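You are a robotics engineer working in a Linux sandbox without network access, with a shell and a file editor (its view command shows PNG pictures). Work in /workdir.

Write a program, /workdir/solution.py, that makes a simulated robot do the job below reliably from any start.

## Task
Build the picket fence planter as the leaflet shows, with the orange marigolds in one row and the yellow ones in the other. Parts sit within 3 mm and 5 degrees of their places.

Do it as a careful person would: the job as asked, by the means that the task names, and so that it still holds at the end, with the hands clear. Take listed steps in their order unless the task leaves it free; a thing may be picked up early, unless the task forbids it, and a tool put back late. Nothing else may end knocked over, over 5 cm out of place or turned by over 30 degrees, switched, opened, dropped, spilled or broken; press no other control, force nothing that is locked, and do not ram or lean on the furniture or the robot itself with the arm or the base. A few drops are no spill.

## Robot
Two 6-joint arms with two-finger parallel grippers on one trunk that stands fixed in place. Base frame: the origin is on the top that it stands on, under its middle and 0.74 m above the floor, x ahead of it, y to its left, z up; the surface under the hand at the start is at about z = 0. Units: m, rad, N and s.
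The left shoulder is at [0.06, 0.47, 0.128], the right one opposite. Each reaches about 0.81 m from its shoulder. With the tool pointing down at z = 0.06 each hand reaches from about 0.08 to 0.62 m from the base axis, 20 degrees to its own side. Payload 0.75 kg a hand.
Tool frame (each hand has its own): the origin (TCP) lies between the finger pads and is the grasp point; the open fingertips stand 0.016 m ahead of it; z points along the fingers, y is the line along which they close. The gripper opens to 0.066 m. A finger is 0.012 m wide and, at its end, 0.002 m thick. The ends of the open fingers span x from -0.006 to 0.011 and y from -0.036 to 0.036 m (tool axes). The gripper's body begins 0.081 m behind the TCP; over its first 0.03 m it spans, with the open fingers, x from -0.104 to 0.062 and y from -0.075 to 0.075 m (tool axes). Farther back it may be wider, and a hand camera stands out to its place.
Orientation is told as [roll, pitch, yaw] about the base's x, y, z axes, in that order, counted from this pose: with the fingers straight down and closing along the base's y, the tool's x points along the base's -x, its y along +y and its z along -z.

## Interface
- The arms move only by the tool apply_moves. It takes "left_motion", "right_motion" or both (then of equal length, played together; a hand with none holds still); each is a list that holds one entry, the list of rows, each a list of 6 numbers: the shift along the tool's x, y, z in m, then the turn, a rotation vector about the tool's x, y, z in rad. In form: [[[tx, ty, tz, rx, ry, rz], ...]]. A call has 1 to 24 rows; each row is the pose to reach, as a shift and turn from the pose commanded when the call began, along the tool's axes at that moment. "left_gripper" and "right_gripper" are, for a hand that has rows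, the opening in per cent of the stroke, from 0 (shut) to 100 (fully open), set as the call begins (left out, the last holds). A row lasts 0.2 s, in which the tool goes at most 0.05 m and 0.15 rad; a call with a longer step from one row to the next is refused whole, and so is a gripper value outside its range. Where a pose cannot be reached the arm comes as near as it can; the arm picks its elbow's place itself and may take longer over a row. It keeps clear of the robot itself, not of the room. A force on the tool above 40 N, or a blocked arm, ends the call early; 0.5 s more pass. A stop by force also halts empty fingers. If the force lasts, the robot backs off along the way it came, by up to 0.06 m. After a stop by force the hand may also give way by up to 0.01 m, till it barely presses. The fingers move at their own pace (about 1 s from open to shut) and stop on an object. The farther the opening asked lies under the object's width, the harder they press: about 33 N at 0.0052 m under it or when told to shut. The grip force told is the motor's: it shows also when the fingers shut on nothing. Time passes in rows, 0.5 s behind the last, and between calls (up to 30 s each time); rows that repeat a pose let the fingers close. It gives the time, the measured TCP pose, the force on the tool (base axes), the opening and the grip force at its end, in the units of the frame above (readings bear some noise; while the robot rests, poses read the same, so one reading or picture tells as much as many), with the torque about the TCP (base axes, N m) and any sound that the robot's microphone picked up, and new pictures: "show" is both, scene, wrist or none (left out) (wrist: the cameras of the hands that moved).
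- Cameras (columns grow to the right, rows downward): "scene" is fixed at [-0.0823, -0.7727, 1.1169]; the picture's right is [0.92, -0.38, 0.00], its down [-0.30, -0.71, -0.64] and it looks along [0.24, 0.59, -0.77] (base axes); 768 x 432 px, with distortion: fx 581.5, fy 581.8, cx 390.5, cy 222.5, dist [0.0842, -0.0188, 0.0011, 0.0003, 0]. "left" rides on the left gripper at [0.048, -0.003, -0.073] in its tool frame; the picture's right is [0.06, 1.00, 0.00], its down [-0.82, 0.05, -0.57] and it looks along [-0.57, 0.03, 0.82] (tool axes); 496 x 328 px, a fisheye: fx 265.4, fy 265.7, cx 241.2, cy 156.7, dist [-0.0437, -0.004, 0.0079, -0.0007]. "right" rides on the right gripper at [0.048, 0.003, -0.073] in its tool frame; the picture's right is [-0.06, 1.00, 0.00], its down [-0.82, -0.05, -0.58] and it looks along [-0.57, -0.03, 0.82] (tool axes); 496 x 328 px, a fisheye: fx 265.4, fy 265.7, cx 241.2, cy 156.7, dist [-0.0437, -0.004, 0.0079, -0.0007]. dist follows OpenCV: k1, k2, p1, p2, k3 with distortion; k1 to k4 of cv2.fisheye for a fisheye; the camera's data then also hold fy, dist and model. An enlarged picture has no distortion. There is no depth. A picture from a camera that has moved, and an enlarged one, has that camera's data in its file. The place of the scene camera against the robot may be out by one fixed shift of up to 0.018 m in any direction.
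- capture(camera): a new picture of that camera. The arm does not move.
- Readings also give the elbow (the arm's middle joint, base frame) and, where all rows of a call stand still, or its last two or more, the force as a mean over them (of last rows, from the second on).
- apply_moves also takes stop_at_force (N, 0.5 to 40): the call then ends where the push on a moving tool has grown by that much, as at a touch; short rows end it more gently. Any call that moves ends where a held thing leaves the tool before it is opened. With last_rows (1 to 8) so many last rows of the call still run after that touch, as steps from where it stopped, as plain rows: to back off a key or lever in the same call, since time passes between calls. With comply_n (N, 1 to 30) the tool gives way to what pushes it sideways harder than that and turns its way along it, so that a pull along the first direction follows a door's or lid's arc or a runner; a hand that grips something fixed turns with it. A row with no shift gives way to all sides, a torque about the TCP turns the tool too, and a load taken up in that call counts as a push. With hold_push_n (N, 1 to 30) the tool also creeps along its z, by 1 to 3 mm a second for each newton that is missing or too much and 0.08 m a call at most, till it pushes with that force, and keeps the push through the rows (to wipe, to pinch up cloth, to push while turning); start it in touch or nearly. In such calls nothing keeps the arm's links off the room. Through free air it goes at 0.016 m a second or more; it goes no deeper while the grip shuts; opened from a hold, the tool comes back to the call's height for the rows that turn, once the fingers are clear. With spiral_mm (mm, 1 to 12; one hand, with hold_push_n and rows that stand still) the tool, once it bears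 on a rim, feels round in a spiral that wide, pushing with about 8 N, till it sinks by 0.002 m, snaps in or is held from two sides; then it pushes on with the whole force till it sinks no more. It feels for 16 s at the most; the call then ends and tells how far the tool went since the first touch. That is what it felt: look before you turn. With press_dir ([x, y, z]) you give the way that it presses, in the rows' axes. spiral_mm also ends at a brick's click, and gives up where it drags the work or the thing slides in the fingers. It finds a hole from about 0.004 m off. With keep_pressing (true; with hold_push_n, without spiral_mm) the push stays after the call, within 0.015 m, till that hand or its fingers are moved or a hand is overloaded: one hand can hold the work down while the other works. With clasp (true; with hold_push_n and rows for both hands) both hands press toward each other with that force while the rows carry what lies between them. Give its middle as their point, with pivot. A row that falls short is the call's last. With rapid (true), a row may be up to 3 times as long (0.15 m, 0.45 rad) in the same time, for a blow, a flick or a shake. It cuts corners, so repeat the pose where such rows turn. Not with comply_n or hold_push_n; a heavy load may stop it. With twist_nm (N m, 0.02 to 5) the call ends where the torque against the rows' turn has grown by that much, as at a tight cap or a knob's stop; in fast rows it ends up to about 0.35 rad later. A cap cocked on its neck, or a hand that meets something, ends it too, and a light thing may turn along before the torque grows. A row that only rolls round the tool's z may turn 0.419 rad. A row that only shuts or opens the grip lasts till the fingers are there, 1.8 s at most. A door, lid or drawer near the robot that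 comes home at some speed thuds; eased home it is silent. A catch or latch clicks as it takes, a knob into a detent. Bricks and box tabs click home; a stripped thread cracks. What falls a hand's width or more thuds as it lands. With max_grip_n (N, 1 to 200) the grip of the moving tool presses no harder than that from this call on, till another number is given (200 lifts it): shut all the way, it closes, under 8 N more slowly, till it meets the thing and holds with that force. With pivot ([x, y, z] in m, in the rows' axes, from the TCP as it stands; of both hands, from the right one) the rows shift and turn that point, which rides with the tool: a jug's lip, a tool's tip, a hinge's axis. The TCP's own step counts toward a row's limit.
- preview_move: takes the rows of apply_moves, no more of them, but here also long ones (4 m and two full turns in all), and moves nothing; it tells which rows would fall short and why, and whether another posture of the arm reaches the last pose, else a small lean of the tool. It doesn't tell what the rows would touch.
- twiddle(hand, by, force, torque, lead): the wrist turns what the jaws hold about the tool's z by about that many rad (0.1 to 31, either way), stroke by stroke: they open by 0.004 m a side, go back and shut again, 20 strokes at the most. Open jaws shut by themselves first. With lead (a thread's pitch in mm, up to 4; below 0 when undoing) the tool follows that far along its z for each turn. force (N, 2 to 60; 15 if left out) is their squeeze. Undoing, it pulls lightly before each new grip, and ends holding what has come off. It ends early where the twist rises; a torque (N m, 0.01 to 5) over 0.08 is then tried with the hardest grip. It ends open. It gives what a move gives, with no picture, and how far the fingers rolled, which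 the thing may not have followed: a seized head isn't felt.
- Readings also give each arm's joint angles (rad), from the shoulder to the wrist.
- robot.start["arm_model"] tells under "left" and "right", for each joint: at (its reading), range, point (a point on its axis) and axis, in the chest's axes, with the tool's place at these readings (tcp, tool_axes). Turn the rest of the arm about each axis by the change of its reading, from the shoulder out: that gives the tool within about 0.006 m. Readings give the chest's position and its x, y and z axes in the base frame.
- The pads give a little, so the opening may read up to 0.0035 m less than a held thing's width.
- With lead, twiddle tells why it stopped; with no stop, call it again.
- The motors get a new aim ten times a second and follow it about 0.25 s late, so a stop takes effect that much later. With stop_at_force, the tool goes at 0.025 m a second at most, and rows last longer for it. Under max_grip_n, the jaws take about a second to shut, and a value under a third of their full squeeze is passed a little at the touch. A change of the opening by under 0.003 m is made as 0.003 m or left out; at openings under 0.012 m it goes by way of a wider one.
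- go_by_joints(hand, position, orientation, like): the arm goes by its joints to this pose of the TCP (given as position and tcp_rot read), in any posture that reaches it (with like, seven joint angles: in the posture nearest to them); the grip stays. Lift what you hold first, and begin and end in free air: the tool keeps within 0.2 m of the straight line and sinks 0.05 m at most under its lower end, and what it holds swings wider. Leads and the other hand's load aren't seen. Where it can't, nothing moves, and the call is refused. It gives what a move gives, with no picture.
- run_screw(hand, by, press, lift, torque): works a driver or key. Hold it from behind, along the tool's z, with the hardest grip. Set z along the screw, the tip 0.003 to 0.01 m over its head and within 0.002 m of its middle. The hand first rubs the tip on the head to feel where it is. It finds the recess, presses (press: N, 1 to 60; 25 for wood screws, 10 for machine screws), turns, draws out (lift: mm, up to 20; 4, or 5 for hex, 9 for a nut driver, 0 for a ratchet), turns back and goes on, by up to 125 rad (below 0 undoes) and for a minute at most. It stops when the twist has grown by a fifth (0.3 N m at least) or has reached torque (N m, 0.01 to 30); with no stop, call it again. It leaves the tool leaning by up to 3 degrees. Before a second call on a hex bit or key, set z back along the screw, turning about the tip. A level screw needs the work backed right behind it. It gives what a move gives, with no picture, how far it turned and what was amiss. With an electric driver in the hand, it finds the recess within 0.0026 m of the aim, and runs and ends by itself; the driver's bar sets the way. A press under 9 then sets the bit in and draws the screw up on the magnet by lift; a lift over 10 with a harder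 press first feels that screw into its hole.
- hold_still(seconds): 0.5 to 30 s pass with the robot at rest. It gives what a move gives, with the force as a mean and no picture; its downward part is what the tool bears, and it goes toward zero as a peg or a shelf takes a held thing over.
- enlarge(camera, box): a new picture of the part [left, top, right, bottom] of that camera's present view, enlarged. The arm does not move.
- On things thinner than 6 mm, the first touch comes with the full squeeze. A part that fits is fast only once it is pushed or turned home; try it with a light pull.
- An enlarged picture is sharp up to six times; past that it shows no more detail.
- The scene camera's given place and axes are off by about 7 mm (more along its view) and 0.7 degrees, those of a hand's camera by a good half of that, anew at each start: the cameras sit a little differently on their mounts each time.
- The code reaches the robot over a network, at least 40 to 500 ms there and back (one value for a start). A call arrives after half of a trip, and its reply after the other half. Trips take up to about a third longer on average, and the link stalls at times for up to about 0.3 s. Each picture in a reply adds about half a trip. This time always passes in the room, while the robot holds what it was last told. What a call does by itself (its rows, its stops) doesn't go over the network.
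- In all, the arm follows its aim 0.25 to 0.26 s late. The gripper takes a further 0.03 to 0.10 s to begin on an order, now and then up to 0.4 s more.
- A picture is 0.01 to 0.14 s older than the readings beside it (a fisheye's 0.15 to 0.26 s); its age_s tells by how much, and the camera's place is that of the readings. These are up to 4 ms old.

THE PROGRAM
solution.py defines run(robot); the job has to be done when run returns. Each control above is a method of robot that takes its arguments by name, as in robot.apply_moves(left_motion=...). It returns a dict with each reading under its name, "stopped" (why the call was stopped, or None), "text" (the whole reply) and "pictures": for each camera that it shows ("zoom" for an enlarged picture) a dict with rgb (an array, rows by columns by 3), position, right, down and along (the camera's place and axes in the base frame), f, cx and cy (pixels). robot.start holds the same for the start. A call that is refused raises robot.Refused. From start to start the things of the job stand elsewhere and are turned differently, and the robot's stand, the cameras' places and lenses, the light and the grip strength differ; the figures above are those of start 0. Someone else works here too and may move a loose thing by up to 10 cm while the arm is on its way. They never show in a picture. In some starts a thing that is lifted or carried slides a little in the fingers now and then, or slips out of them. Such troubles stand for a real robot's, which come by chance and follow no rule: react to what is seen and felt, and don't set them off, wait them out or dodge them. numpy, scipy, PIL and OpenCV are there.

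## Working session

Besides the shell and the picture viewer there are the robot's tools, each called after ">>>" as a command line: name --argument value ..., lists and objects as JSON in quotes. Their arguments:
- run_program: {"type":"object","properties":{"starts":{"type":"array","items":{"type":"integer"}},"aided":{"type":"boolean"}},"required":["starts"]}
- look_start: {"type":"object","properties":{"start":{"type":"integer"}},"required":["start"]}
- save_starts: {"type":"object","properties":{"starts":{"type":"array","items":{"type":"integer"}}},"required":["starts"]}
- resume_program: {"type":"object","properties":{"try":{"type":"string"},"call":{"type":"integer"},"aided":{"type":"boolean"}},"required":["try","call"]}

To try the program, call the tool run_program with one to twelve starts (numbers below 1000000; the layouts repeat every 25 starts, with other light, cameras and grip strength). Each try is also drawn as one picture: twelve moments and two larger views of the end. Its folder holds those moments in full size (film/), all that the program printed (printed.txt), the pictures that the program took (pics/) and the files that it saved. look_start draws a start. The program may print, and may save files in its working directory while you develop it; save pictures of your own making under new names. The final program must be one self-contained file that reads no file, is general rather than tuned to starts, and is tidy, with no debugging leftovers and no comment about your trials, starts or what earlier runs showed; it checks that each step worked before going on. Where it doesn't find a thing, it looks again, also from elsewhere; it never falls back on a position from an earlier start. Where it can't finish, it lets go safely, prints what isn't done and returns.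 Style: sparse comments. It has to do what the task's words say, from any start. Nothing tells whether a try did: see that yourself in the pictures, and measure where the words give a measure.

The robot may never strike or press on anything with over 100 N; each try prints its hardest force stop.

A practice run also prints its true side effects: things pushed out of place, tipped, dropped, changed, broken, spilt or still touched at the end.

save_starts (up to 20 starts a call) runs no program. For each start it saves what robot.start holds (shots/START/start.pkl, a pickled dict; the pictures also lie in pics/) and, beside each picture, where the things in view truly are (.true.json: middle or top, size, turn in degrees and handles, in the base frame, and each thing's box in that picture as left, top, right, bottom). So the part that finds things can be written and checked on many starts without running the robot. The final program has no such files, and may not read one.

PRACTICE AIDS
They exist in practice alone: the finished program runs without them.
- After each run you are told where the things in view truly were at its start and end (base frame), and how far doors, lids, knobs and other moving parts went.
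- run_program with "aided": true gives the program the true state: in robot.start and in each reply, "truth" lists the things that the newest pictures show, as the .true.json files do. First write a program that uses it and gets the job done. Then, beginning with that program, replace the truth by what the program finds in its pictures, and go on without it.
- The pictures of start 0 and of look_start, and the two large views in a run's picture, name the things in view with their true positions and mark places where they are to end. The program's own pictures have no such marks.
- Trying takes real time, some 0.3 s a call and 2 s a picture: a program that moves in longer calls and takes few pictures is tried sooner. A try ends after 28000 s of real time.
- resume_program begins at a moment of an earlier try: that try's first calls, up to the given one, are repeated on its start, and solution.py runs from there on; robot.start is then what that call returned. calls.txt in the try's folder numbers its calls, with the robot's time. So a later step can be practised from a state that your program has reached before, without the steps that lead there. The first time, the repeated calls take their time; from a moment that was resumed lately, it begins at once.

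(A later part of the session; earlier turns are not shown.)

```bash
cd /workdir && cat src/c_parts.py src/d_arm.py
```

```text
# ---------------------------------------------------------------- the kit and the hands

HOLE_RADIUS = 3 * MM
HOLE_DEPTH = 30 * MM
PLATE, POST, BLOCK_TOP, FINGERTIP = 12 * MM, 70 * MM, 36 * MM, 16 * MM
STROKE = 66 * MM
HOLES = [side * vec(x, 17.5, 0) * MM + BLOCK_TOP * EZ for side in (1, -1) for x in (62.5, 12.5, -37.5)]
Grip = namedtuple("Grip", "pose width opening cost")
Kind = namedtuple("Kind", "name shape hull patches grips turns rest", defaults=((), (), (), pose()))
HALF_TURNS = [flat(0, 0, 0), flat(0, 0, PI)]


class Stalk(Shape):
    """A flower, turned about z, with the tip of its stem at the origin."""
    STEM = 2.4
    CALYX = [(-38, STEM), (-35, 5), (-30, 6.4), (-25, 6.5)]
    HEAD = [(-25, 10), (-20, 15.5), (-13, 17), (-6, 14), (-1.5, 7), (0, 1)]

    def __init__(self, length):
        stem = np.array([(0, 0.7), (6, self.STEM), (length + self.CALYX[0][0], self.STEM)])
        parts = [stem, np.add(self.CALYX, (length, 0)), np.add(self.HEAD, (length, 0))]
        super().__init__([turned(part) for part in parts])
        self.neck, self.heart = stem[-1, 0] * MM, (length - 13) * MM
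        rings = []
        for part, step, rough in zip(parts, (2.5, 1.5, 3), (0, 0.2, 0.9)):
            for a, b in zip(part, part[1:]):
                slope = np.arctan2(*(b - a)[::-1])
                rings += [(*p * MM, slope, rough * MM) for p in np.linspace(a, b, 3 + int(norm(b - a) / step))[1:-1]]
        self.rings = np.array(rings)

    def outline(self, eye):
        z, r, slope, rough = np.tile(self.rings, (2, 1)).T
        cosine = (r + np.tan(slope) * (eye[2] - z)) / (np.hypot(*eye[:2]) + 1e-9)
        a = np.arctan2(eye[1], eye[0]) + np.repeat([1, -1], len(self.rings)) * np.arccos(np.clip(cosine, -1, 1))
        out = np.column_stack([np.cos(a), np.sin(a), 0 * a])
        points = out * r[:, None] + np.outer(z, EZ)
        along = out * np.sin(slope)[:, None] + np.outer(np.cos(slope), EZ)
        seen = (np.abs(cosine) < 1) & ~self.hides(eye, points, -0.3 * MM)
        return points[seen], along[seen], rough[seen]


class Fingertips:
    """The edges of the fingertips that the hand's own camera sees against the table."""
    LINES = [((-5, 0, 16), (5, 0, 16)), ((-5, 0, 16), (-19.5, 4.1, -24)), ((5, 2, 16), (10.9, 15.4, -14))]

    def __init__(self, gap):
        ends = np.vstack(mirrored([np.array(self.LINES) * MM + (gap / 2 - 0.1 * MM) * EY], x=(1,)))
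        self.points = np.vstack([np.linspace(a, b, 16)[1:-1] for a, b in ends])
        self.along = np.repeat(unit(ends[:, 1] - ends[:, 0]), 14, axis=0)

    def outline(self, eye):
        return self.points, self.along, np.zeros(len(self.points))


def finger_solids(gap_mm):
    middle = ((-24, 15.5), (5, 25), -35)
    finger = [stack((5, (0, 2), 16), middle), stack(middle, ((-31, 25), (6, 28), -48), ((-24, 19), (6, 28), -78))]
    return mirrored([solid + gap_mm / 2 * EY for solid in finger], x=(1,))


PALM = [slab((-25, 20), 76, (-106, -77)), slab((18, 60), 13, (-103, -72)), slab((-43, 27), 31, (-225, -95)),
        slab((-120, -40), 25, (-150, -100))]
FOREARM = Shape([slab(33, 38, (-35, 320))])
UPPER_ARM = Shape([slab(55, 50, (0, 330))])
ARM_FOOT = Shape([slab((-130, 105), 105, (0, 25)), slab((-130, 65), 65, (0, 165))])
POLE = Shape([turned([(0, 52), (55, 52)]), stack((32, 32, 55), ((-260, 0), 45, 620))])


@cache
def fingers_shape(gap_mm):
    return Shape(finger_solids(gap_mm))


@cache
def hand_shape(gap_mm):
    return Shape(finger_solids(gap_mm) + PALM)


@cache
def hand_skin(gap_mm):
    """Points on the hand, with the extra berth that each is given."""
    solids = finger_solids(gap_mm)
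    skins = [Shape(part).skin(step * MM) for part, step in ((solids[:2], 3.5), (solids[2:], 8), (PALM, 13))]
    return np.vstack(skins), np.repeat(vec(0, 2, 5) * MM, [len(skin) for skin in skins])


def top_grips(spots, width, opening):
    """Grips across an upright part, with the fingertips at (x, z) and the hand leaning along it."""
    return [Grip(pose(vec(x, 0, z) * MM, rot(EY * lean * DEG) @ DOWN) @ roll @ pose(-FINGERTIP * EZ),
                 width * MM, opening * MM, abs(x) / 60 + (lean / 60) ** 2)
            for x, z in spots for lean in range(-60, 61, 15) for roll in HALF_TURNS]


def flower_kind(colour, length):
    shape = Stalk(length)

    def grip(at, depth, lean, roll, width, opening, cost):
        T = pose(at * EZ, rot(EY * (90 + lean) * DEG)) @ roll @ pose((depth * MM - FINGERTIP) * EZ)
        return Grip(T, width * MM, opening * MM, cost + (lean / 50) ** 2)

    grips = [grip(shape.neck - below * MM, 6, lean, roll, 4.8, 18, below / 60)
             for below in (7, 13, 20, 30, 44) for lean in (-35, -20, -7, 7, 20, 35) for roll in HALF_TURNS]
    grips += [grip(shape.heart, 5, lean, roll, 33, 50, 1.0) for lean in (-35, -15, 7, 30, 55) for roll in HALF_TURNS]
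    grips = [g for g in grips if g.width > 0.02 or
             Shape([shape.solids[2] / MM]).distance(place(g.pose, hand_skin(4)[0])).min() > 1.5 * MM]
    tilt = np.arcsin(15 * MM / shape.heart)
    rest = pose(2 * MM * EZ, rot(EY * (PI / 2 - tilt)))
    return Kind(colour + " marigold", shape, shape, (), grips, [flat(0, 0, k * PI / 12) for k in range(24)],
                shifted(rest, -shape.neck * EX))


def panel_kind(name, pickets, half):
    xs = (np.arange(pickets) - (pickets - 1) / 2) * 18.7
    span = xs[-1] + 7
    picket = np.vstack([slab(7, 3.45, (0, 60)), [(0, 3.45, 70), (0, -3.45, 70)]])
    shape = Shape([picket + x * EX for x in xs] + mirrored([slab((half - 8, half), 2, (0, 52))], y=(1,))
                  + [slab(half - 8, 2, z) for z in ((10, 18), (35, 43))])
    hull = Shape([stack((span, 3.5, (0, 60)), (span - 7, 3.5, 70)), slab(half, 2, (0, 52))])
    patches = [("white", [slab(span, 4, z)]) for z in (35, 55)]
    spots = [(x, z) for x in xs if abs(x) < 50 for z in (44, 52)]
    return Kind(name + " panel", shape, hull, patches, top_grips(spots, 6.9, 20), HALF_TURNS)


def holder_kind(name, half):
    ridges = mirrored([slab(half, y, (8, 20)) for y in ((12, 23.4), (32.5, 44))], x=(1,))
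    shape = Shape([slab(half, 44, (0, 8))] + ridges)
    return Kind(name + " panel holder", shape, shape, [("wood", [slab(half, 44, 16)])])


def base_kind():
    def column(x, y, inset_x, inset_y):
        return stack((x, y, (12, 67)), (np.add(x, inset_x), np.add(y, inset_y), 70)) + (87, 42, 0)

    low, high, none = (1.4, 0), (0, -1.4), (0, 0)
    post = [column((-3.2, 8), (-3.2, 8), low, low), column((-8, -3.2), (2.55, 8), none, low),
            column((2.55, 8), (-8, -3.2), low, none), column((-8, -2.55), (-8, -2.55), high, high)]
    ribs = (mirrored([stack((60, (28.6, 31.6), (12, 13)), (60, (30, 31.6), 15))], x=(1,))
            + mirrored([stack(((75.6, 78.6), 20, (12, 13)), ((77, 78.6), 20, 15))], y=(1,)))
    plate = [slab(99.6, 54.6, (0, 12))]
    return Kind("base", Shape(plate + mirrored(post) + ribs), Shape(plate + mirrored([slab((79, 95), (34, 50), (12, 70))])),
                [("wood", [slab(100, 55, 12)]), ("white", mirrored([slab((79, 95), (34, 50), 62)]))])


def box_kind(name, colour, x, y, z, holes=(), grips=()):
    shape = Shape([slab(x, y, (0, z))], holes)
    return Kind(name, shape, shape, [(colour, [slab(x, y, z)])], grips, HALF_TURNS)


BASE = base_kind()
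BLOCK = box_kind("stem block", "green", 75, 28, 36, HOLES, top_grips([(x, 15) for x in range(-45, 46, 15)], 56, 66))
STAND = box_kind("flower stand", "wood", 100, 25, 40)
CARTON = box_kind("carton", "wood", 100, 70, 110)
LONG, SHORT = panel_kind("long", 8, 83.5), panel_kind("short", 3, 38.5)
LONG_HOLDER, SHORT_HOLDER = holder_kind("long", 78.5), holder_kind("short", 33.5)
ORANGE, YELLOW = flower_kind("orange", 140), flower_kind("yellow", 110)
EASEL = Shape([stack((210, 97, 0), (210, (37, 39), 265))])
LEAFLET = Kind("leaflet", EASEL, EASEL, [("white", [slab(210, (-97, 0), 0)]), ("table", [slab(210, (-120, -100), 0)])]
               + [("table", [slab(x, (-97, -20), 0)]) for x in ((215, 240), (-240, -215))])


# ---------------------------------------------------------------- arms

class Trouble(Exception):
    """A step did not go as planned."""


class Arm:
    """One arm. Its readings are taken to true poses by a mounting, joint offsets and a camera mount."""
    SPREAD = np.r_[[8 * MM] * 3, [0.012] * 3, [0.012] * 3, [0.06] * 3, [6 * MM] * 3, [0.02] * 3]
    SAG = vec(0, 11, 0, 0, 5, 0) * 1e-3
    PLAY = vec(1.5, 13, 4, 1.5, 1.5, 1.5) * 1e-3
    EAGER = vec(0.5, 4, 1, 0.3, 0.3, 0.3)

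    def __init__(self, call, start, name):
        self.call, self.name = call, name
        self.side = 1 if name == "left" else -1
        self.chain = Chain(start["arm_model"][name], np.round(start["chest position"], 3))
        self.q = self.load = None
        self.read(start)
        self.command = pose(self.reading[:3, 3], DOWN)
        self.trim = -self.SAG
        view = View(start["pictures"][name])
        self.cast, self.lens = view.table_colour(), view
        self.told_mount = inv(self.reading) @ view.told
        self.eye = shifted(self.told_mount, -2.6 * MM * EX)
        self.calibrate(np.zeros(18))

    def read(self, reply):
        turn = Rotation.from_euler("xyz", reply[self.name + "_tcp_rot"]).as_matrix()
        self.reading = pose(reply[self.name + "_position"], turn @ DOWN)
        self.gap = reply[self.name + "_finger_gap"]
        self.q = self.chain.inverse(self.reading)

    def calibrate(self, errors):
        self.errors, self.offsets = errors, errors[6:12]
        self.stand = pose(self.chain.shoulder) @ twist(errors[:6]) @ pose(-self.chain.shoulder)
        self.mount = self.told_mount @ twist(errors[12:])
        self.to_tool = self.mount @ inv(self.eye)
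        self.undo = inv(self.stand), inv(self.to_tool)

    def tool(self, q):
        return self.stand @ self.chain.forward(q + self.offsets) @ self.to_tool

    @property
    def pose(self):
        return self.tool(self.q)

    def limbs(self, q):
        """Poses of the foot, the upper arm, the forearm and the tool."""
        elbow, wrist, flange = self.chain.links(q + self.offsets)
        shoulder, across = self.chain.shoulder, heading(q[0] + PI / 2)
        limbs = [flat(*shoulder[:2], 0), pose(shoulder, frame(elbow - shoulder, across)),
                 pose(elbow, frame(wrist - elbow, across)), flange @ self.to_tool]
        return [self.stand @ limb for limb in limbs]

    def bodies(self):
        return list(zip((ARM_FOOT, UPPER_ARM, FOREARM, hand_shape(round(self.gap / MM))), self.limbs(self.q)))

    def ease(self, q):
        """How far a posture is from the joint limits, from full stretch and from a straight wrist."""
        low, high = self.chain.limits.T
        return min((q - low).min(), (high - q).min(), q[2] - self.chain.crook - 0.3, q[4] - 0.22)

    def solve(self, T, ease=0.06):
        q = self.chain.inverse(self.undo[0] @ T @ self.undo[1]) - self.offsets
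        return q if self.ease(q) > ease else None

    def play(self, postures, **options):
        poses = [self.chain.forward(q) for q in postures]
        for first in range(0, len(poses), 24):
            batch = poses[first:first + 24]
            rows = [untwist(inv(self.command) @ T).tolist() for T in batch]
            reply = self.call("apply_moves", **{self.name + "_motion": [rows]}, **options)
            self.command = batch[-1]
            if reply["stopped"]:
                self.command = self.chain.forward(self.q - self.SAG)
                raise Trouble(f"the {self.name} arm stopped: {reply['stopped']}")

    def follow(self, corners, pace=1.0, rest=0):
        postures = [self.chain.inverse(self.command)]
        for corner in corners:
            count, longest = 1, 1
            while longest >= 1:
                count = int(np.ceil(count * longest))
                line = np.linspace(postures[-1], corner, count + 1)
                poses = [self.chain.forward(q) for q in line]
                steps = np.array([untwist(inv(a) @ b) for a, b in zip(poses, poses[1:])])
                longest = max(norm(steps[:, :3], axis=1).max() / 0.045, norm(steps[:, 3:], axis=1).max() / 0.14,
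                              np.abs(line[1] - line[0]).max() / 0.2) / pace
            postures += list(line[1:])
        self.play(postures[1:] + postures[-1:] * rest)

    def travel(self, route):
        self.trim = -self.SAG
        self.follow([q + self.trim for q in route], pace=0.75 if self.load else 1.0, rest=1)

    def steer(self, T):
        """A short move that leans against the joints' friction and learns from what is left."""
        goal = self.solve(T, ease=0.0)
        if goal is None:
            raise Trouble(f"the {self.name} arm cannot reach on")
        far = norm(T[:3, 3] - self.pose[:3, 3]) > 8 * MM
        self.follow([goal + self.trim + np.clip((goal - self.q) * self.EAGER, -self.PLAY, self.PLAY)], 0.3, int(far))
        self.trim = np.clip(self.trim + np.clip(0.5 * (goal - self.q), -0.004, 0.004), -0.04, 0.04)

    def miss(self, T, points):
        return place(self.pose, points) - place(T, points)

    def settle(self, T, points=(FINGERTIP * EZ,), within=1.0 * MM, tries=6):
        for _ in range(tries):
            self.steer(T)
            if norm(self.miss(T, points) * (1, 1, 0.5), axis=1).max() < within:
                break

    def glide(self, T, step=15 * MM, start=None):
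        start = self.pose if start is None else start
        count = int(np.ceil(norm(T[:3, 3] - start[:3, 3]) / step))
        for k in range(count):
            self.steer(blend(start, T, (k + 1) / count))

    def relax(self):
        self.follow([self.q + self.trim])

    def jaws(self, opening, force=200):
        options = {self.name + "_gripper": float(np.clip(100 * opening / STROKE, 0, 100)), "max_grip_n": force}
        self.play([self.chain.inverse(self.command)] * (1 if opening else 3), **options)

    def picture(self, points=None):
        """The whole view, or the part of it that holds the points."""
        if points is not None:
            pixels = self.lens.project(place(inv(self.pose @ self.eye), points))
            half = np.clip(np.ptp(pixels, axis=0).max() / 2 + 14, 45, self.lens.size[1] / 2)
            middle = np.clip((pixels.min(axis=0) + pixels.max(axis=0)) / 2, half, self.lens.size - half)
            box = [int(v) for v in (*(middle - half), *(middle + half))]
            return View(self.call("enlarge", camera=self.name, box=box)["pictures"]["zoom"], self.cast)
        return View(self.call("capture", camera=self.name)["pictures"][self.name], self.cast)
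```

```bash
cd /workdir && cat src/e_scene.py src/f_motion.py
```

```text
# ---------------------------------------------------------------- what is where

Look = namedtuple("Look", "arm q view gap other_q other_bodies")
Mark = namedtuple("Mark", "arm q spot seen weight")
ON_TABLE = vec(5 * MM, 5 * MM, 0.5 * MM, 0.003, 0.003, 0.05)
CELL = 4 * MM
GRID = np.stack(np.meshgrid(np.arange(-0.1, 0.9, CELL), np.arange(-0.8, 0.64, CELL), [0], indexing="ij"), -1)[:, :, 0]


class Spot:
    """A place where a thing rests."""

    def __init__(self, T):
        self.pose = T


class Thing:
    """A thing at a spot, in a hand or on another thing."""

    def __init__(self, kind, parent=None, local=None):
        self.kind, self.parent, self.local = kind, parent, local

    @property
    def known(self):
        return self.parent is not None and getattr(self.parent, "known", True)

    @property
    def pose(self):
        return self.parent.pose @ self.local

    def put(self, T, parent=None):
        self.parent = parent or Spot(T)
        self.local = inv(self.parent.pose) @ T

    def points(self, step=12 * MM):
        return place(self.pose, self.kind.hull.skin(step))


def level(T):
    return flat(T[0, 3], T[1, 3], yaw_of(T))


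def stalk_pose(shape, heart, axis):
    return pose(heart - shape.heart * axis, frame(axis, vec(1e-4, 0, -1)))


class Scene:
    """The things on the table and the calibration of both arms, from the hands' pictures."""

    def __init__(self, robot):
        self.robot = robot
        self.arms = [Arm(self.call, robot.start, name) for name in ("left", "right")]
        self.base, self.block, self.leaflet, self.carton = map(Thing, (BASE, BLOCK, LEAFLET, CARTON))
        self.stands = [Thing(STAND), Thing(STAND)]
        self.holders = [Thing(LONG_HOLDER), Thing(SHORT_HOLDER)]
        self.panels = [Thing(kind, holder, pose(vec(0, y, 8) * MM))
                       for kind, holder in zip((LONG, SHORT), self.holders) for y in (28, -28)]
        self.flowers = [Thing(kind) for kind in (ORANGE, YELLOW) for _ in range(3)]
        self.things = [self.block, self.leaflet, self.base, *self.holders, *self.stands, self.carton,
                       *self.panels, *self.flowers]
        self.marks = []

    def call(self, control, **arguments):
        try:
            reply = getattr(self.robot, control)(**arguments)
        except self.robot.Refused as refusal:
            raise Trouble(f"{control} was refused: {refusal}") from refusal
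        if "left_position" in reply:
            for arm in self.arms:
                arm.read(reply)
        return reply

    def other(self, arm):
        return self.arms[arm is self.arms[0]]

    def look(self, arm, points=None):
        view, other = arm.picture(points), self.other(arm)
        return Look(arm, arm.chain.inverse(view.told @ inv(arm.told_mount)), view, arm.gap, other.q, other.bodies())

    def blockers(self, skip):
        return [(t.kind.hull, t.pose, 0.8 * MM) for t in self.things if t.known and t not in skip]

    def sight(self, look, skip, camera=None):
        camera = look.arm.tool(look.q) @ look.arm.eye if camera is None else camera
        robot = [(fingers_shape(round(look.gap / MM)), camera @ inv(look.arm.eye)), *look.other_bodies]
        return Sight(look.view, camera, [(*body, 1.5 * MM) for body in robot] + self.blockers(skip))

    def mark(self, look, thing, fit):
        """Takes a thing at rest as a landmark."""
        seen = inv(look.arm.tool(look.q) @ look.arm.eye) @ fit.pose
        A = adjoint(inv(seen))
        jitter = A @ np.diag(np.repeat([0.2 * MM, 0.0006], 3) ** 2) @ A.T + np.diag(np.repeat([0.1 * MM, 0.001], 3) ** 2)
        self.marks.append(Mark(look.arm, look.q, thing.parent, seen, fit.info @ np.linalg.inv(np.eye(6) + jitter @ fit.info)))

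    def adjust(self, rounds=1):
        """Fits the arms' errors and the landmarks' places to all the marks."""
        spots = list(dict.fromkeys(mark.spot for mark in self.marks))
        stiff = np.diag(np.r_[Arm.SPREAD, Arm.SPREAD, np.ones(3 * len(spots))] ** -2)
        weights = np.array([mark.weight for mark in self.marks])
        for _ in range(rounds):
            J, miss = np.zeros((len(self.marks), 6, len(stiff))), np.zeros((len(self.marks), 6))
            for k, (arm, q, spot, seen, _) in enumerate(self.marks):
                flange = arm.chain.forward(q + arm.offsets)
                back = inv(flange @ arm.mount @ seen)
                first, place_at = 18 * self.arms.index(arm), 36 + 3 * spots.index(spot)
                J[k, :, first:first + 18] = np.hstack([
                    adjoint(back @ pose(arm.chain.shoulder)),
                    adjoint(back @ pose(flange[:3, 3])) @ arm.chain.jacobian(q + arm.offsets), adjoint(inv(seen))])
                J[k, [0, 1, 5], place_at + np.arange(3)] = -1
                miss[k] = untwist(back @ inv(arm.stand) @ spot.pose)
            errors = np.r_[self.arms[0].errors, self.arms[1].errors, np.zeros(3 * len(spots))]
            trust = np.ones(len(J))
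            for power in (0.5, 0.5, 0.5, 0.5, 1, 1, 1, 1):
                weighted = ((weights * trust[:, None, None]) @ J).reshape(-1, len(stiff)).T
                step = np.linalg.solve(weighted @ J.reshape(-1, len(stiff)) + stiff, weighted @ miss.ravel() - stiff @ errors)
                left = miss - J @ step
                trust = (1 + np.einsum("ki,kij,kj->k", left, weights, left) / 20) ** -power
            for arm, new in zip(self.arms, (errors + step)[:36].reshape(2, 18)):
                arm.calibrate(new)
            for spot, move in zip(spots, step[36:].reshape(-1, 3)):
                spot.pose = spot.pose @ flat(*move)

    def spot_block(self, look):
        """Finds the block by its colour in one picture, which needs no calibration."""
        sight, fits = self.sight(look, self.things), []
        eye = sight.camera[:3, 3]
        for blob in look.view.blobs("green", 1 + 2 * int(look.view.f / 70)):
            rays = look.view.rays(blob) @ sight.camera[:3, :3].T
            if rays[:, 2].max() > -0.35 or not look.view.inside(blob).all():
                continue
            outline = eye + rays * (BLOCK_TOP / 2 - eye[2]) / rays[:, 2:]
            (x, y), sides, angle = cv2.minAreaRect((outline[:, :2] / MM).astype(np.float32))
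            if 120 < max(sides) < 230 and 45 < min(sides) < 125:
                guess = flat(x * MM, y * MM, (angle + 90 * (sides[1] > sides[0])) * DEG)
                if self.block.known:
                    guess = nearest(guess, HALF_TURNS, self.block.pose)
                fit = fit_edges([sight], BLOCK.shape, guess, vec(6 * MM, 6 * MM, 12 * MM, 0.06, 0.06, 0.08), 20 * MM)
                fits.append(fit_edges([sight], BLOCK.shape, fit.pose, (8 * MM, 0.05)))
        fit = max(fits, key=lambda f: f.share * f.count, default=None)
        if fit is None or fit.share < 0.6 or fit.count < 160:
            return False
        if not self.block.known:
            self.block.put(level(fit.pose))
        self.mark(look, self.block, fit)
        self.adjust(3)
        return True


def nearest(T, turns, goal):
    return min((T @ turn for turn in turns), key=lambda option: norm(option[:3, :3] - goal[:3, :3]))


class Survey:
    """Finds things in a set of overview pictures."""

    def __init__(self, scene, looks):
        self.scene, self.looks, self.plans = scene, looks, {}
        self.sights = [scene.sight(look, scene.things) for look in looks]
        self.clear = [self.clear_pixels(sight) for sight in self.sights]

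    @staticmethod
    def clear_pixels(sight):
        width, height = sight.view.size.astype(int)
        pixels = np.stack(np.meshgrid(np.arange(1.5, width, 4), np.arange(1.5, height, 4)), axis=-1)
        seen = in_sight(sight, place(sight.camera, sight.view.rays(pixels.reshape(-1, 2))))
        return cv2.resize(seen.reshape(pixels.shape[:2]).astype(np.float32), (width, height))

    def plan(self, colour, z):
        """From above: the share of the pictures that show this colour at the height z."""
        if (colour, z) not in self.plans:
            total = np.zeros((*GRID.shape[:2], 2), np.float32)
            for sight, clear in zip(self.sights, self.clear):
                points = place(inv(sight.camera), GRID + z * EZ)
                both = sample(np.dstack([sight.view.mask(colour) * clear, clear]), sight.view.project(points))
                total += both * ((sight.camera[2, 3] - z) / norm(points, axis=2, keepdims=True)) ** 2
            self.plans[colour, z] = total[..., 0] / (total[..., 1] + 0.1)
        return self.plans[colour, z]

    def places(self, patches, count, span):
        """The likeliest places of a thing with these patches of colour."""
        radius = 5 + int(max(norm(p[:, :2], axis=1).max() for _, group in patches for p in group) * MM / CELL)
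        yaws, scores = np.arange(0, span, 5 * DEG), []
        for yaw in yaws:
            layers = []
            for colour, group in patches:
                stamp = np.zeros((2 * radius + 1,) * 2, np.uint8)
                for patch in group:
                    corners = place(flat(0, 0, yaw), patch)[:, 1::-1] * MM / CELL + radius
                    cv2.fillConvexPoly(stamp, cv2.convexHull(np.rint(corners * 16).astype(np.int32)), 1, shift=4)
                rim = cv2.dilate(stamp, np.ones((7, 7))) - stamp
                kernel = stamp / stamp.sum() - (colour != "table") * 0.8 * rim / rim.sum()
                layers.append(cv2.filter2D(self.plan(colour, round(group[0][0, 2]) * MM), -1, kernel))
            scores.append(np.prod(np.maximum(layers, 0), axis=0) ** (1 / len(layers)))
        best, turn = np.max(scores, axis=0), np.argmax(scores, axis=0)
        peaks = np.argwhere((best == ndimage.maximum_filter(best, 9)) & (best > 0.12))
        peaks = sorted(map(tuple, peaks), key=lambda cell: -best[cell])[:count]
        return [(best[cell], flat(*GRID[cell][:2], yaws[turn[cell]])) for cell in peaks]

    def fit(self, thing, spread, reach):
        sights = [self.scene.sight(look, [thing]) for look in self.looks]
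        points = thing.points(25 * MM)
        sights.sort(key=lambda s: -in_sight(s, points).mean() / norm(s.camera[:3, 3] - points.mean(axis=0)))
        return fit_edges(sights[:5], thing.kind.shape, thing.pose, spread, reach)

    def taken(self, thing):
        others = [t for t in self.scene.things if t.known and thing not in (t, t.parent)]
        middle = place(thing.pose, [4 * MM * EZ])
        return any(t.kind.hull.distance(place(inv(t.pose), middle))[0] < 0 for t in others)

    def find(self, thing):
        riders = [t for t in self.scene.things if t.parent is thing]
        patches = list(thing.kind.patches) + [(colour, [place(t.local, p * MM) / MM for p in group])
                                              for t in riders for colour, group in t.kind.patches[-1:]]
        found = []
        for score, T in self.places(patches, 6, 2 * PI if thing.kind is LEAFLET else PI):
            thing.put(T)
            if not self.taken(thing) and score > 0.75 * max([f[1] for f in found], default=0):
                for turn in HALF_TURNS[:1]:
                    thing.put(T @ turn)
                    fit = self.fit(thing, ON_TABLE * 1.5, 18 * MM)
                    found.append((fit.share + score, score, level(fit.pose)))
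        merit, score, T = max(found, key=lambda f: f[0], default=(0, 0, None))
        thing.parent = None
        if merit > 0.5:
            thing.put(T)
        return merit - score, score

    def hearts(self, colour):
        """Places where the sight lines of flower heads meet, the best supported first."""
        lines = []
        for sight in self.sights:
            for blob in sight.view.blobs(colour, 3):
                centre, radius = cv2.minEnclosingCircle(blob)
                if radius > 3.5:
                    lines.append((sight.camera[:3, 3], sight.camera[:3, :3] @ sight.view.rays(centre), radius / sight.view.f))
        if not lines:
            return
        eyes, rays, sizes = map(np.array, zip(*lines))
        across = np.eye(3) - rays[:, :, None] * rays[:, None]

        def meet(index):
            low = 0.002 * np.outer(EZ, EZ)
            return np.linalg.solve(across[index].sum(axis=0) + low,
                                   np.einsum("kij,kj->i", across[index], eyes[index]) + low @ EZ * 17 * MM)

        points = np.array([meet([i, j]) for i in range(len(eyes)) for j in range(i + 1)])
        offsets = points[(points[:, 2] > 5 * MM) & (points[:, 2] < 0.2)][:, None] - eyes
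        miss, radii = norm(cross(offsets, rays), axis=2), np.sum(offsets * rays, axis=2) * sizes
        support = np.exp(-0.5 * (miss / (4 * MM)) ** 2) * (radii > 9 * MM) * (radii < 32 * MM)
        while support.size and support.sum(axis=1).max() > 0.5:
            best = support.sum(axis=1).argmax()
            yield meet(np.flatnonzero(support[best] >= 0.3 * support[best].max()))
            support[:, miss[best] < 12 * MM] = 0
            support[best] = 0

    @cached_property
    def thin_green(self):
        return [thin_green(sight.view, 9) for sight in self.sights]

    def stem_axis(self, flower, heart):
        shape = flower.kind.shape
        axes = np.array([heading(yaw) * np.cos(rise) + EZ * np.sin(rise) for rise in np.arange(-88, 90, 4) * DEG
                         for yaw in np.arange(0, 2 * PI, 2.5 * DEG / np.cos(rise))])
        axes = axes[heart[2] - shape.heart * axes[:, 2] > -5 * MM]
        points = heart - axes[:, None] * np.linspace(0.025, shape.heart - 5 * MM, 10)[:, None]
        green, count = 0, 0.3
        for look, image, unhidden in zip(self.looks, self.thin_green, self.clear):
            sight = self.scene.sight(look, [flower])
            if in_sight(sight, heart[None])[0]:
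                pixels = sight.view.project(place(inv(sight.camera), points))
                clear = sample(unhidden, pixels)
                green, count = green + sample(image, pixels) * clear, count + clear
        return axes[np.sqrt(green / count + np.zeros(points.shape[:2])).mean(axis=1).argmax()]

    def find_flowers(self, kind):
        out = []
        for heart in self.hearts(kind.name.split()[0]):
            flower = next((f for f in self.scene.flowers if f.kind is kind and not f.known), None)
            if flower is None:
                break
            if any(shape.distance(place(inv(T), heart[None]))[0] < 6 * MM for shape, T, _ in self.scene.blockers([])):
                continue
            flower.put(stalk_pose(kind.shape, heart, self.stem_axis(flower, heart)))
            fit = self.fit(flower, (5 * MM, 0.06), 12 * MM)
            flower.parent = None
            out.append(fit.share)
            if fit.share > 0.35:
                flower.put(pose(fit.pose[:3, 3], frame(fit.pose[:3, 2], -EZ)))
        return out


def thin_green(view, width):
    red, blue, _ = view.chroma
    green = np.clip(-blue - 1.5 * red, 0, None) * (red < 0.22)
    ridge = cv2.morphologyEx(green.astype(np.float32), cv2.MORPH_TOPHAT, np.ones((width, width)))
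    return cv2.GaussianBlur(np.clip(ridge / 0.2 - 0.25, 0, 1), (0, 0), 1)


# ---------------------------------------------------------------- free space

FAR = 30 * MM
UNSEEN = Shape([slab(1000, 1000, (-10, 150)), stack(((460, 1000), 1000, 0), ((580, 1000), 1000, 280))])
WALL = Shape([slab((0, 500), 1000, (0, 1500))])


class Room:
    """The obstacles as one arm meets them."""

    def __init__(self, scene, arm, skip=(), alone=False):
        self.arm = arm
        bodies = [(t.kind.hull, t.pose) for t in scene.things if t.known and t not in skip and t.parent is not arm]
        bodies += [(POLE, pose()), arm.bodies()[0]] + scene.other(arm).bodies()[:1 if alone else 4]
        if scene.leaflet.known:
            bodies.append((WALL, pose((scene.leaflet.pose[0, 3] + 0.11) * EX)))
        else:
            bodies.append((UNSEEN, pose()))
        self.bodies = [(shape, inv(T)) for shape, T in bodies]

    def around(self, points, berth=0.0, floor=0.0):
        """The distance from the points to the nearest obstacle, up to FAR."""
        berth = np.broadcast_to(berth, len(points))
        room = min(FAR, (points[:, 2] - berth).min() - floor)
        middle = (points.min(axis=0) + points.max(axis=0)) / 2
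        radius = norm(points - middle, axis=1).max() + berth.max()
        for shape, back in self.bodies:
            centre = place(back, middle)
            if room > 0 and norm(centre - np.clip(centre, shape.low, shape.high)) < radius + room:
                local = place(back, points)
                near = np.all(np.maximum(shape.low - local, local - shape.high) < (room + berth)[:, None], axis=1)
                if near.any():
                    room = min(room, (shape.distance(local[near]) - berth[near]).min())
        return room

    def hand(self, T, gap, floor=0.0):
        points, berth = hand_skin(round(gap / MM))
        return self.around(place(T, points), berth, floor)

    def forearm(self, q):
        _, _, forearm, tool = self.arm.limbs(q)
        own = FOREARM.distance(place(inv(forearm) @ tool, np.vstack([PALM[0], PALM[3]]) * MM)).min()
        return min(self.around(place(forearm, FOREARM.skin(30 * MM)), 5 * MM), 3 * own)

    def posture(self, q):
        arm, T = self.arm, self.arm.tool(q)
        room = min(self.hand(T, arm.gap), self.forearm(q))
        if arm.load:
            room = min(room, self.around(place(T @ arm.load.local, arm.load.kind.hull.skin(8 * MM))))
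        return room

    def route(self, goal):
        """Corners of a free way through joint space, or None."""
        arm, start = self.arm, self.arm.q
        ends = [(q, max(self.posture(q), 0) - 2 * MM) for q in (start, goal)]
        lever = vec(0.6, 0.6, 0.45, 0.2, 0.25, 0.12)

        def free(a, b):
            line = np.linspace(a, b, 2 + int(norm((b - a) * lever) / 0.02))[1:]
            return all(self.posture(q) > min(22 * MM, *(room + 0.1 * norm((q - end) * lever) for end, room in ends))
                       for q in rng.permutation(line))

        raised = [[start - lift * a, goal - lift * b] for lift in np.outer((0.15, 0.3, 0.5), np.eye(6)[1])
                  for a, b in ((1, 0), (0, 1), (1, 1))]
        detours = [[up[0], (up[0] + up[1]) / 2 + rng.normal(size=6) * 0.35 + vec(0, -0.3, 0.3, 0, 0, 0), up[1]]
                   for up in (raised * 6)]
        for vias in [[]] + raised + detours:
            corners = [start] + [q for q in vias if norm(q - start) * norm(q - goal) > 0] + [goal]
            if all(arm.ease(q) > 0 for q in corners[1:-1]) and all(free(a, b) for a, b in zip(corners, corners[1:])):
                return corners[1:]
        return None


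def gaze(arm, eye, target, roll, aside):
    """The tool pose that shows the target above the fingertips."""
    ahead = unit(target - eye)
    return pose(eye, frame(ahead, cross(EZ, ahead)) @ rot(EZ * roll) @ rot(EY * aside) @ rot(EX * -0.3)) @ inv(arm.eye)


def vantages(scene, arm, points, skip, earlier=(), distance=0.24):
    """Postures from which the points are in sight, at an angle to the earlier looks; best first."""
    target, room = points.mean(axis=0), Room(scene, arm)
    blockers = [(shape, inv(T)) for shape, T, *_ in scene.blockers(skip) + scene.other(arm).bodies()]
    blockers = [(shape, back, place(back, points)) for shape, back in blockers]
    before = [unit((look.arm.tool(look.q) @ look.arm.eye)[:3, 3] - target) for look in earlier]
    extent = np.cov(points.T)
    options = []
    for yaw, rise, stretch in itertools.product(np.arange(24) * PI / 12, np.arange(20, 86, 13) * DEG, (0.8, 1, 1.25, 1.6)):
        out = heading(yaw) * np.cos(rise) + EZ * np.sin(rise)
        eye = target + out * distance * stretch
        postures = (arm.solve(gaze(arm, eye, target, roll, aside), 0.12)
                    for roll, aside in ((0, 0), (0.7, 0), (-0.7, 0), (0, 0.4), (0, -0.4), (1.5, 0), (-1.5, 0)))
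        q = next((q for q in postures if q is not None), None) if norm(eye - arm.chain.shoulder) < 0.73 else None
        if q is not None:
            hidden = np.any([shape.hides(place(back, eye), local, 3 * MM) for shape, back, local in blockers], axis=0)
            fresh = min([np.arccos(np.clip(out @ b, -1, 1)) for b in before] + [1.0])
            broadside = np.sqrt(1 - out @ extent @ out / np.trace(extent))
            merit = 3 * (1 - hidden.mean()) + 1.5 * fresh + broadside - abs(np.log(stretch)) - 0.05 * norm(q - arm.q)
            options.append((merit + rng.normal() * 0.03, q))
    options.sort(key=lambda option: -option[0])
    return (q for _, q in options if room.posture(q) > 25 * MM)
```

```bash
cd /workdir && cat src/g_plan.py src/h_job.py
```

```text
# ---------------------------------------------------------------- choosing grips

Seat = namedtuple("Seat", "parent local entry hover stops")
Placing = namedtuple("Placing", "cost seat local stop")
Pick = namedtuple("Pick", "cost arm part grip turn")
Meeting = namedtuple("Meeting", "cost q grip turn")
NO_WAY = Placing(np.inf, None, None, None)
BACK_OFF = 50 * MM
HAND_OVER = 2.5


def backed(T, by):
    return T @ pose(-by * EZ)


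def strain(room, stations, floor=0.0):
    """The cost of passing through stations, each a tool pose and an opening; infinite if barred."""
    arm, postures, space = room.arm, [], FAR
    for T, _ in stations:
        postures.append(arm.solve(T))
        if postures[-1] is None or np.abs(postures[-1] - postures[0]).max() > 1.2:
            return np.inf
    for T, gap in stations:
        space = min(space, room.hand(T, gap, floor))
        if space < 0.8 * MM:
            return np.inf
    if room.forearm(postures[0]) < 8 * MM:
        return np.inf
    return 4 * max(0.3 - min(map(arm.ease, postures)), 0) + 2 * max(1 - space / (4.5 * MM), 0)


class Planner:
    """Finds ways for one kind of part into its seats, with hand-overs where one arm cannot do it all."""

    def __init__(self, scene, kind, seats):
        self.scene, self.kind, self.seats = scene, kind, seats
        self.rooms = {arm: Room(scene, arm, alone=True) for arm in scene.arms}
        self.known = {}

    def recall(self, work, arm, grip, *more):
        key = work.__name__, arm, grip.pose.tobytes(), more
            self.known[key] = work(arm, grip, *more)

    def try_seat(self, arm, grip, seat, local):
        home = seat.parent.pose @ local @ grip.pose
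        best = NO_WAY
        if arm.solve(shifted(home, seat.hover * EZ)) is not None:
            for stop, extra in seat.stops:
                T, loose = shifted(home, stop * EZ), min(grip.opening, grip.width + 8 * MM)
                if extra < best.cost:
                    cost = extra + strain(self.rooms[arm], [
                        (T, loose), (T, grip.width), (backed(T, 20 * MM), loose), (backed(T, BACK_OFF), loose),
                        (shifted(home, (stop + seat.hover) / 2 * EZ), loose), (shifted(home, seat.hover * EZ), loose)])
                    best = min(best, Placing(cost, seat, local, stop), key=lambda p: p.cost)
        return best

    def placing(self, arm, grip):
        return min((self.try_seat(arm, grip, seat, seat.local @ turn) for seat in self.seats for turn in self.kind.turns),
                   key=lambda p: p.cost)

    def offers(self, arm, grip):
        """Postures in which the arm holds the part out to the other one."""
        middle = place(inv(grip.pose), (self.kind.hull.low + self.kind.hull.high) / 2)
        rolls = np.arange(0, 360, 45 if len(self.kind.turns) > 2 else 180)
        postures = []
        for spot, yaw, pitch, roll in itertools.product(((0.26, 0, 0.26), (0.33, 0, 0.28)), (40, 65, 90, 115), (25, 45, 65), rolls):
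            R = rot(EZ * -arm.side * yaw * DEG) @ rot(EY * -pitch * DEG) @ DOWN @ rot(EZ * roll * DEG)
            postures.append(arm.solve(pose(spot - R @ middle, R), 0.2))
        return sorted((q for q in postures if q is not None), key=lambda q: -arm.ease(q))

    def meeting(self, arm, held, grip):
        taker, (points, berth) = self.scene.other(arm), hand_skin(round(grip.opening / MM))
        for turn in self.kind.turns:
            relative = inv(held.pose) @ turn @ grip.pose
            if norm(place(relative, FINGERTIP * EZ) - FINGERTIP * EZ) < 17 * MM:
                continue
            offers = [q for q in self.recall(self.offers, arm, held) if taker.solve(arm.tool(q) @ relative, 0.2) is not None]
            if offers and all((hand_shape(round(gap / MM)).distance(place(backed(relative, by), points)) - berth).min() > 5 * MM
                              for gap in (held.width, held.opening) for by in (0, BACK_OFF / 2)):
                for q in offers:
                    given, taken = arm.tool(q), arm.tool(q) @ relative
                    if all(strain(self.rooms[who], [(T, STROKE), (backed(T, BACK_OFF), STROKE)]) < 0.5
                           for who, T in ((arm, given), (taker, taken))):
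                        return q, turn
        return None

    def hand_over(self, arm, held, more):
        """The best hand-over after which the part gets home with so many more of them at most."""
        taker = self.scene.other(arm)
        ranked = sorted(((grip.cost + self.onward(taker, grip, more), grip) for grip in self.kind.grips), key=lambda r: r[0])
        for cost, grip in ranked[:30]:
            met = self.meeting(arm, held, grip) if cost < np.inf else None
            if met:
                return Meeting(cost + HAND_OVER, met[0], grip, met[1])
        return Meeting(np.inf, None, None, None)

    def onward(self, arm, grip, hand_overs):
        cost = self.recall(self.placing, arm, grip).cost
        if hand_overs and cost > HAND_OVER + 0.5:
            cost = min(cost, self.recall(self.hand_over, arm, grip, hand_overs - 1).cost)
        return cost

    def picks(self, part, arm):
        room = Room(self.scene, arm, [part], alone=True)
        for grip in self.kind.grips:
            options = []
            for turn in self.kind.turns:
                T = part.pose @ turn @ grip.pose
                if T[2, 2] < -0.3 and abs(T[2, 1]) < 0.75:
                    stations = [(backed(T, by), grip.opening) for by in (0, 20 * MM, BACK_OFF)]
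                    stations += [(T, grip.width), (shifted(T, BACK_OFF * EZ), grip.width)]
                    options.append(Pick(grip.cost + 3 * abs(T[2, 1]) + strain(room, stations, -2 * MM), arm, part, grip, turn))
            yield from sorted((p for p in options if p.cost < np.inf), key=lambda p: p.cost)[:1]

    def pick(self, parts):
        picks = sorted((p for part in parts for arm in self.scene.arms for p in self.picks(part, arm)), key=lambda p: p.cost)
        best, least = None, np.inf
        for hand_overs in range(3):
            for pick in picks:
                if pick.cost + hand_overs * (HAND_OVER + 0.5) + 0.2 < least:
                    total = pick.cost + self.onward(pick.arm, pick.grip, hand_overs)
                    if total < least:
                        best, least = pick._replace(cost=total), total
        return best


# ---------------------------------------------------------------- the job

OVERVIEW = [(0.30, 0.47, 0.30, 0, -10), (0.44, 0.40, 0.31, 0, 0), (0.42, 0.34, 0.32, 95, -10), (0.40, 0.20, 0.32, 10, 0),
            (0.35, 0.16, 0.33, 75, 10), (0.24, 0.18, 0.33, 40, 0), (0.18, 0.08, 0.30, 15, 0), (0.08, 0.18, 0.32, 10, -15),
            (0.16, 0.24, 0.33, 100, 0), (0.24, 0.38, 0.31, 60, -10)]


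class Builder:
    def __init__(self, robot):
        self.scene = Scene(robot)

    def reach(self, arm, q):
        route = None if q is None else Room(self.scene, arm).route(q)
        if route:
            arm.travel(route)
        return bool(route)

    def park(self, arm):
        q = arm.solve(pose((0.3, arm.side * 0.47, 0.28), DOWN))
        if np.abs(q - arm.q).max() > 0.1 and not self.reach(arm, q):
            raise Trouble(f"the {arm.name} arm finds no way back")

    def go(self, arm, q):
        if not self.reach(arm, q):
            raise Trouble(f"the {arm.name} arm finds no way")

    def view(self, arm, points, skip, earlier=(), framed=None, distance=0.24):
        """Goes to a good place for it and looks at the points."""
        if arm.gap < STROKE - 3 * MM:
            arm.jaws(STROKE)
        if not any(self.reach(arm, q) for q in itertools.islice(vantages(self.scene, arm, points, skip, earlier, distance), 8)):
            raise Trouble(f"the {arm.name} arm finds no place to look from")
        return self.scene.look(arm, points if framed is None else np.vstack([points, framed]))

    def overview(self, arm, stray):
        looks = []
        for station in OVERVIEW:
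            for attempt in range(6):
                x, y, z, yaw, pitch = station + rng.normal(size=5) * (0.025, 0.03, 0.015, 20, 6) * (stray or attempt > 0)
                q = arm.solve(pose((x, arm.side * y, z), rot(EZ * -arm.side * yaw * DEG) @ rot(EY * -pitch * DEG) @ DOWN))
                if q is not None and Room(self.scene, arm).posture(q) > 22 * MM and self.reach(arm, q):
                    looks.append(self.scene.look(arm))
                    break
        self.park(arm)
        return looks

    def find_fingers(self, arm):
        tips = Fingertips(arm.gap)
        fit = fit_edges([Sight(arm.picture(place(arm.pose, tips.points * (1, 0.8, 1))), arm.eye, ())], tips, pose(), (4 * MM, 0.004), 12 * MM)
        if fit.share > 0.7:
            arm.eye = inv(fit.pose) @ arm.eye
            arm.calibrate(arm.errors)
        return fit.share > 0.7

    def landmark(self, look, thing, slack=1.0):
        """Finds a thing on the table in one picture; returns the camera's pose in the thing's frame."""
        scene = self.scene
        sight = scene.sight(look, [thing])
        fit = fit_edges([sight], thing.kind.shape, thing.pose, slack * vec(3 * MM, 3 * MM, MM, 0.005, 0.005, 0.025), slack * 8 * MM)
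        fit = fit_edges([sight], thing.kind.shape, fit.pose, (2 * MM, 0.01), 0)
        if fit.share < 0.42 or fit.count < 80:
            return None
        if slack == 1 and norm(place(fit.pose, thing.kind.hull.corners) - place(thing.pose, thing.kind.hull.corners), axis=1).max() > 1.2 * MM:
            thing.put(level(fit.pose))
        scene.mark(look, thing, fit)
        scene.adjust()
        return inv(fit.pose) @ sight.camera

    def calibrate(self):
        scene, looks = self.scene, []
        for arm in scene.arms:
            self.park(arm)
        for arm in scene.arms:
            if not self.find_fingers(arm):
                raise Trouble("the fingers are not seen")
            seen = self.overview(arm, False)
            looks += seen
            for look in seen:
                scene.spot_block(look)
        if not scene.block.known:
            raise Trouble("the stem block is not seen")
        self.take_stock(looks)
        for arm, holder in zip(scene.arms, scene.holders):
            for thing, count, slack in ((scene.block, 3, 3), (scene.base, 3, 2), (holder, 2, 2)):
                earlier = []
                for _ in range(count * thing.known):
                    earlier.append(self.view(arm, thing.points(25 * MM), [thing], earlier))
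                    if not (thing is scene.block and scene.spot_block(earlier[-1])):
                        self.landmark(earlier[-1], thing, slack)
            self.park(arm)
        self.take_stock(looks)

    def take_stock(self, looks):
        scene = self.scene
        survey = Survey(scene, looks)
        loose = [t for t in scene.things if not isinstance(t.parent, (Thing, Arm))]
        for thing in loose:
            thing.parent = None
        for thing in loose:
            if thing not in scene.flowers:
                survey.find(thing)
        for kind in (ORANGE, YELLOW):
            survey.find_flowers(kind)

    def refit(self, part, sights, spread, reach=8 * MM):
        fit = fit_edges(sights, part.kind.shape, part.pose, spread, reach)
        latest = fit_edges(sights[-1:], part.kind.shape, fit.pose, (0.4 * MM, 0.004), 0)
        if min(fit.share, latest.share if latest.count > 30 else 1) < 0.35:
            raise Trouble(f"the {part.kind.name} is not where it was")
        return fit.pose

    def locate(self, part, looks):
        flower = part in self.scene.flowers
        T = self.refit(part, [self.scene.sight(look, [part]) for look in looks],
                       (4 * MM, 0.05) if flower else vec(3 * MM, 3 * MM, MM, 0.02, 0.005, 0.02), 10 * MM)
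        part.put(pose(T[:3, 3], frame(T[:3, 2], -EZ)) if flower else T, part.parent if isinstance(part.parent, Thing) else None)

    def measure_load(self, holder, looks, spread=(3 * MM, 0.06)):
        """Refits a held part to looks, each given with the camera's pose in the base's frame, or None."""
        scene, part, sights = self.scene, holder.load, []
        for look, anchor in looks:
            sight = scene.sight(look, [part], None if anchor is None else scene.base.pose @ anchor)
            sights.append(sight._replace(camera=holder.pose @ inv(holder.tool(look.other_q)) @ sight.camera))
        part.put(self.refit(part, sights, spread, 12 * MM), holder)

    def close_on(self, arm, part, grip, T):
        if abs(arm.gap - grip.opening) > 3 * MM:
            arm.jaws(grip.opening)
        arm.settle(backed(T, 0.6 * BACK_OFF), within=1.5 * MM, tries=3)
        arm.glide(T, 10 * MM, backed(T, 0.6 * BACK_OFF))
        arm.settle(T, tries=4)
        arm.jaws(0)
        if abs(arm.gap - grip.width + 1.2 * MM) > 2.5 * MM + 0.08 * grip.width:
            arm.jaws(grip.opening)
            arm.glide(backed(T, BACK_OFF))
            raise Trouble(f"the fingers missed the {part.kind.name}")
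        arm.load, arm.grip = part, grip

    def let_go(self, arm):
        arm.relax()
        arm.jaws(min(arm.grip.opening, arm.grip.width + 8 * MM))
        arm.load = None
        arm.glide(backed(arm.pose, BACK_OFF), 12 * MM)

    def pick_up(self, parts, seats):
        scene = self.scene
        pick = Planner(scene, parts[0].kind, seats).pick(parts)
        if pick is None:
            raise Trouble(f"no way to take a {parts[0].kind.name}")
        part, looks = pick.part, []
        self.park(scene.other(pick.arm))
        for _ in range(2):
            looks.append(self.view(pick.arm, part.points(), [part], looks, distance=0.2))
        self.locate(part, looks)
        pick = Planner(scene, part.kind, seats).pick([part])
        if pick is None:
            raise Trouble(f"no way to take the {part.kind.name}")
        arm = pick.arm
        self.park(scene.other(arm))
        self.go(arm, arm.solve(backed(part.pose @ pick.turn @ pick.grip.pose, BACK_OFF)))
        self.locate(part, looks + [scene.look(arm, part.points())])
        self.close_on(arm, part, pick.grip, part.pose @ pick.turn @ pick.grip.pose)
        part.put(part.pose, arm)
        arm.glide(shifted(arm.pose, BACK_OFF * EZ), 12 * MM)
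        return arm

    def hand_over(self, giver, meeting):
        scene, part, taker, looks = self.scene, giver.load, self.scene.other(giver), []
        self.park(taker)
        self.go(giver, meeting.q)
        for _ in range(2):
            looks.append(self.view(taker, part.points(), [part], looks, distance=0.2))
        self.measure_load(giver, [(look, None) for look in looks])
        self.go(taker, taker.solve(backed(part.pose @ meeting.turn @ meeting.grip.pose, BACK_OFF)))
        self.measure_load(giver, [(look, None) for look in looks + [scene.look(taker, part.points())]])
        self.close_on(taker, part, meeting.grip, part.pose @ meeting.turn @ meeting.grip.pose)
        part.put(part.pose, taker)
        self.let_go(giver)
        self.park(giver)
        return taker

    def watch(self, arm, part, looks, move=True):
        scene, points = self.scene, part.points()
        if move:
            look = self.view(arm, points, [part], [look for look, _ in looks], scene.base.points(), 0.26)
        else:
            look = scene.look(arm, np.vstack([points, scene.base.points()]))
        anchor = self.landmark(look, scene.base)
        if anchor is None:
            raise Trouble("the base is not where it was")
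        looks.append((look, anchor))

    def insert(self, arm, placing):
        scene, part, seat, watcher, looks = self.scene, arm.load, placing.seat, self.scene.other(arm), []

        def above(height):
            return shifted(seat.parent.pose @ placing.local, height * EZ) @ inv(part.local)

        self.park(watcher)
        self.go(arm, arm.solve(above(seat.hover)))
        arm.settle(above(seat.hover), tries=2)
        for _ in range(2):
            self.watch(watcher, part, looks)
        self.measure_load(arm, looks)
        feet = place(part.local, part.kind.hull.corners[part.kind.hull.corners[:, 2] < MM])
        arm.glide(above(seat.entry + 6 * MM), 10 * MM)
        self.watch(watcher, part, looks, move=False)
        self.measure_load(arm, looks, (MM, 0.02))
        arm.settle(above(seat.entry + 2.5 * MM), feet, 0.6 * MM, 12)
        height = seat.entry + 2.5 * MM
        while height > placing.stop:
            height = max(placing.stop, height - (3 * MM if height > seat.entry - 10 * MM else 7 * MM))
            arm.steer(above(height))
            if arm.miss(above(height), feet)[:, 2].mean() > 6 * MM:
                arm.glide(above(seat.hover))
                return False
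        arm.settle(above(height), feet, tries=3)
        part.put(seat.parent.pose @ placing.local, seat.parent)
        self.let_go(arm)
        scene.base.put(scene.base.pose)
        return True

    def check(self, watcher, part, placing):
        scene, looks = self.scene, []
        self.park(scene.other(watcher))
        self.watch(watcher, part, looks, move=False)
        self.watch(watcher, part, looks)
        sights = [scene.sight(look, [part], scene.base.pose @ anchor) for look, anchor in looks]
        part.put(self.refit(part, sights, vec(MM, MM, 7 * MM, 0.03, 0.03, 0.01), 16 * MM), part.parent)
        return untwist(inv(placing.local) @ part.local)

    def install(self, parts, seats):
        arm = self.pick_up(parts, seats)
        part = arm.load
        for _ in range(5):
            planner, held = Planner(self.scene, part.kind, seats), arm.grip._replace(pose=inv(part.local))
            best = planner.placing(arm, held)
            for more in range(2):
                if best.cost > (more + 1) * (HAND_OVER + 1):
                    best = min(best, planner.hand_over(arm, held, more), key=lambda way: way.cost)
            if best.cost == np.inf:
                break
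            if isinstance(best, Meeting):
                arm = self.hand_over(arm, best)
            elif self.insert(arm, best):
                self.check(self.scene.other(arm), part, best)
                return part, best.seat
        raise Trouble(f"the {part.kind.name} does not go in")

    def steps(self):
        scene = self.scene
        home = [(-0.5 * MM, 0)]
        yield [scene.block], [Seat(scene.base, pose(PLATE * EZ), 3 * MM, POST, home)]
        yield scene.panels[:2], [Seat(scene.base, flat(0, y * MM, 0, PLATE), POST - PLATE, POST + 5 * MM, home) for y in (42, -42)]
        yield scene.panels[2:], [Seat(scene.base, flat(x * MM, 0, PI / 2, PLATE), POST - PLATE, POST + 5 * MM, home) for x in (87, -87)]
        stops = [(HOLE_DEPTH - depth * MM, cost) for depth, cost in ((24, 0), (18, 0.3), (14, 0.8), (11, 1.6))]
        rows = [[Seat(scene.block, pose(hole - HOLE_DEPTH * EZ), HOLE_DEPTH, HOLE_DEPTH + 48 * MM, stops) for hole in row]
                for row in (HOLES[:3], HOLES[3:])]

        def effort(row):
            grips = sorted(YELLOW.grips, key=lambda grip: grip.cost)[:8]
            planners = [Planner(scene, YELLOW, [seat]) for seat in row]
            return sum(min(planner.placing(arm, grip).cost for arm in scene.arms for grip in grips) for planner in planners)

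        rows.sort(key=effort)
        yield scene.flowers[:3], rows[1]
        yield scene.flowers[3:], rows[0]

    def build(self):
        self.calibrate()
        for parts, seats in self.steps():
            while parts:
                part, seat = self.install([part for part in parts if part.known], seats)
                parts.remove(part)
                seats = [s for s in seats if s is not seat]
        for arm in self.scene.arms:
            self.park(arm)


def run(robot):
    try:
        Builder(robot).build()
    except Trouble as trouble:
        print("Not done:", trouble)
```

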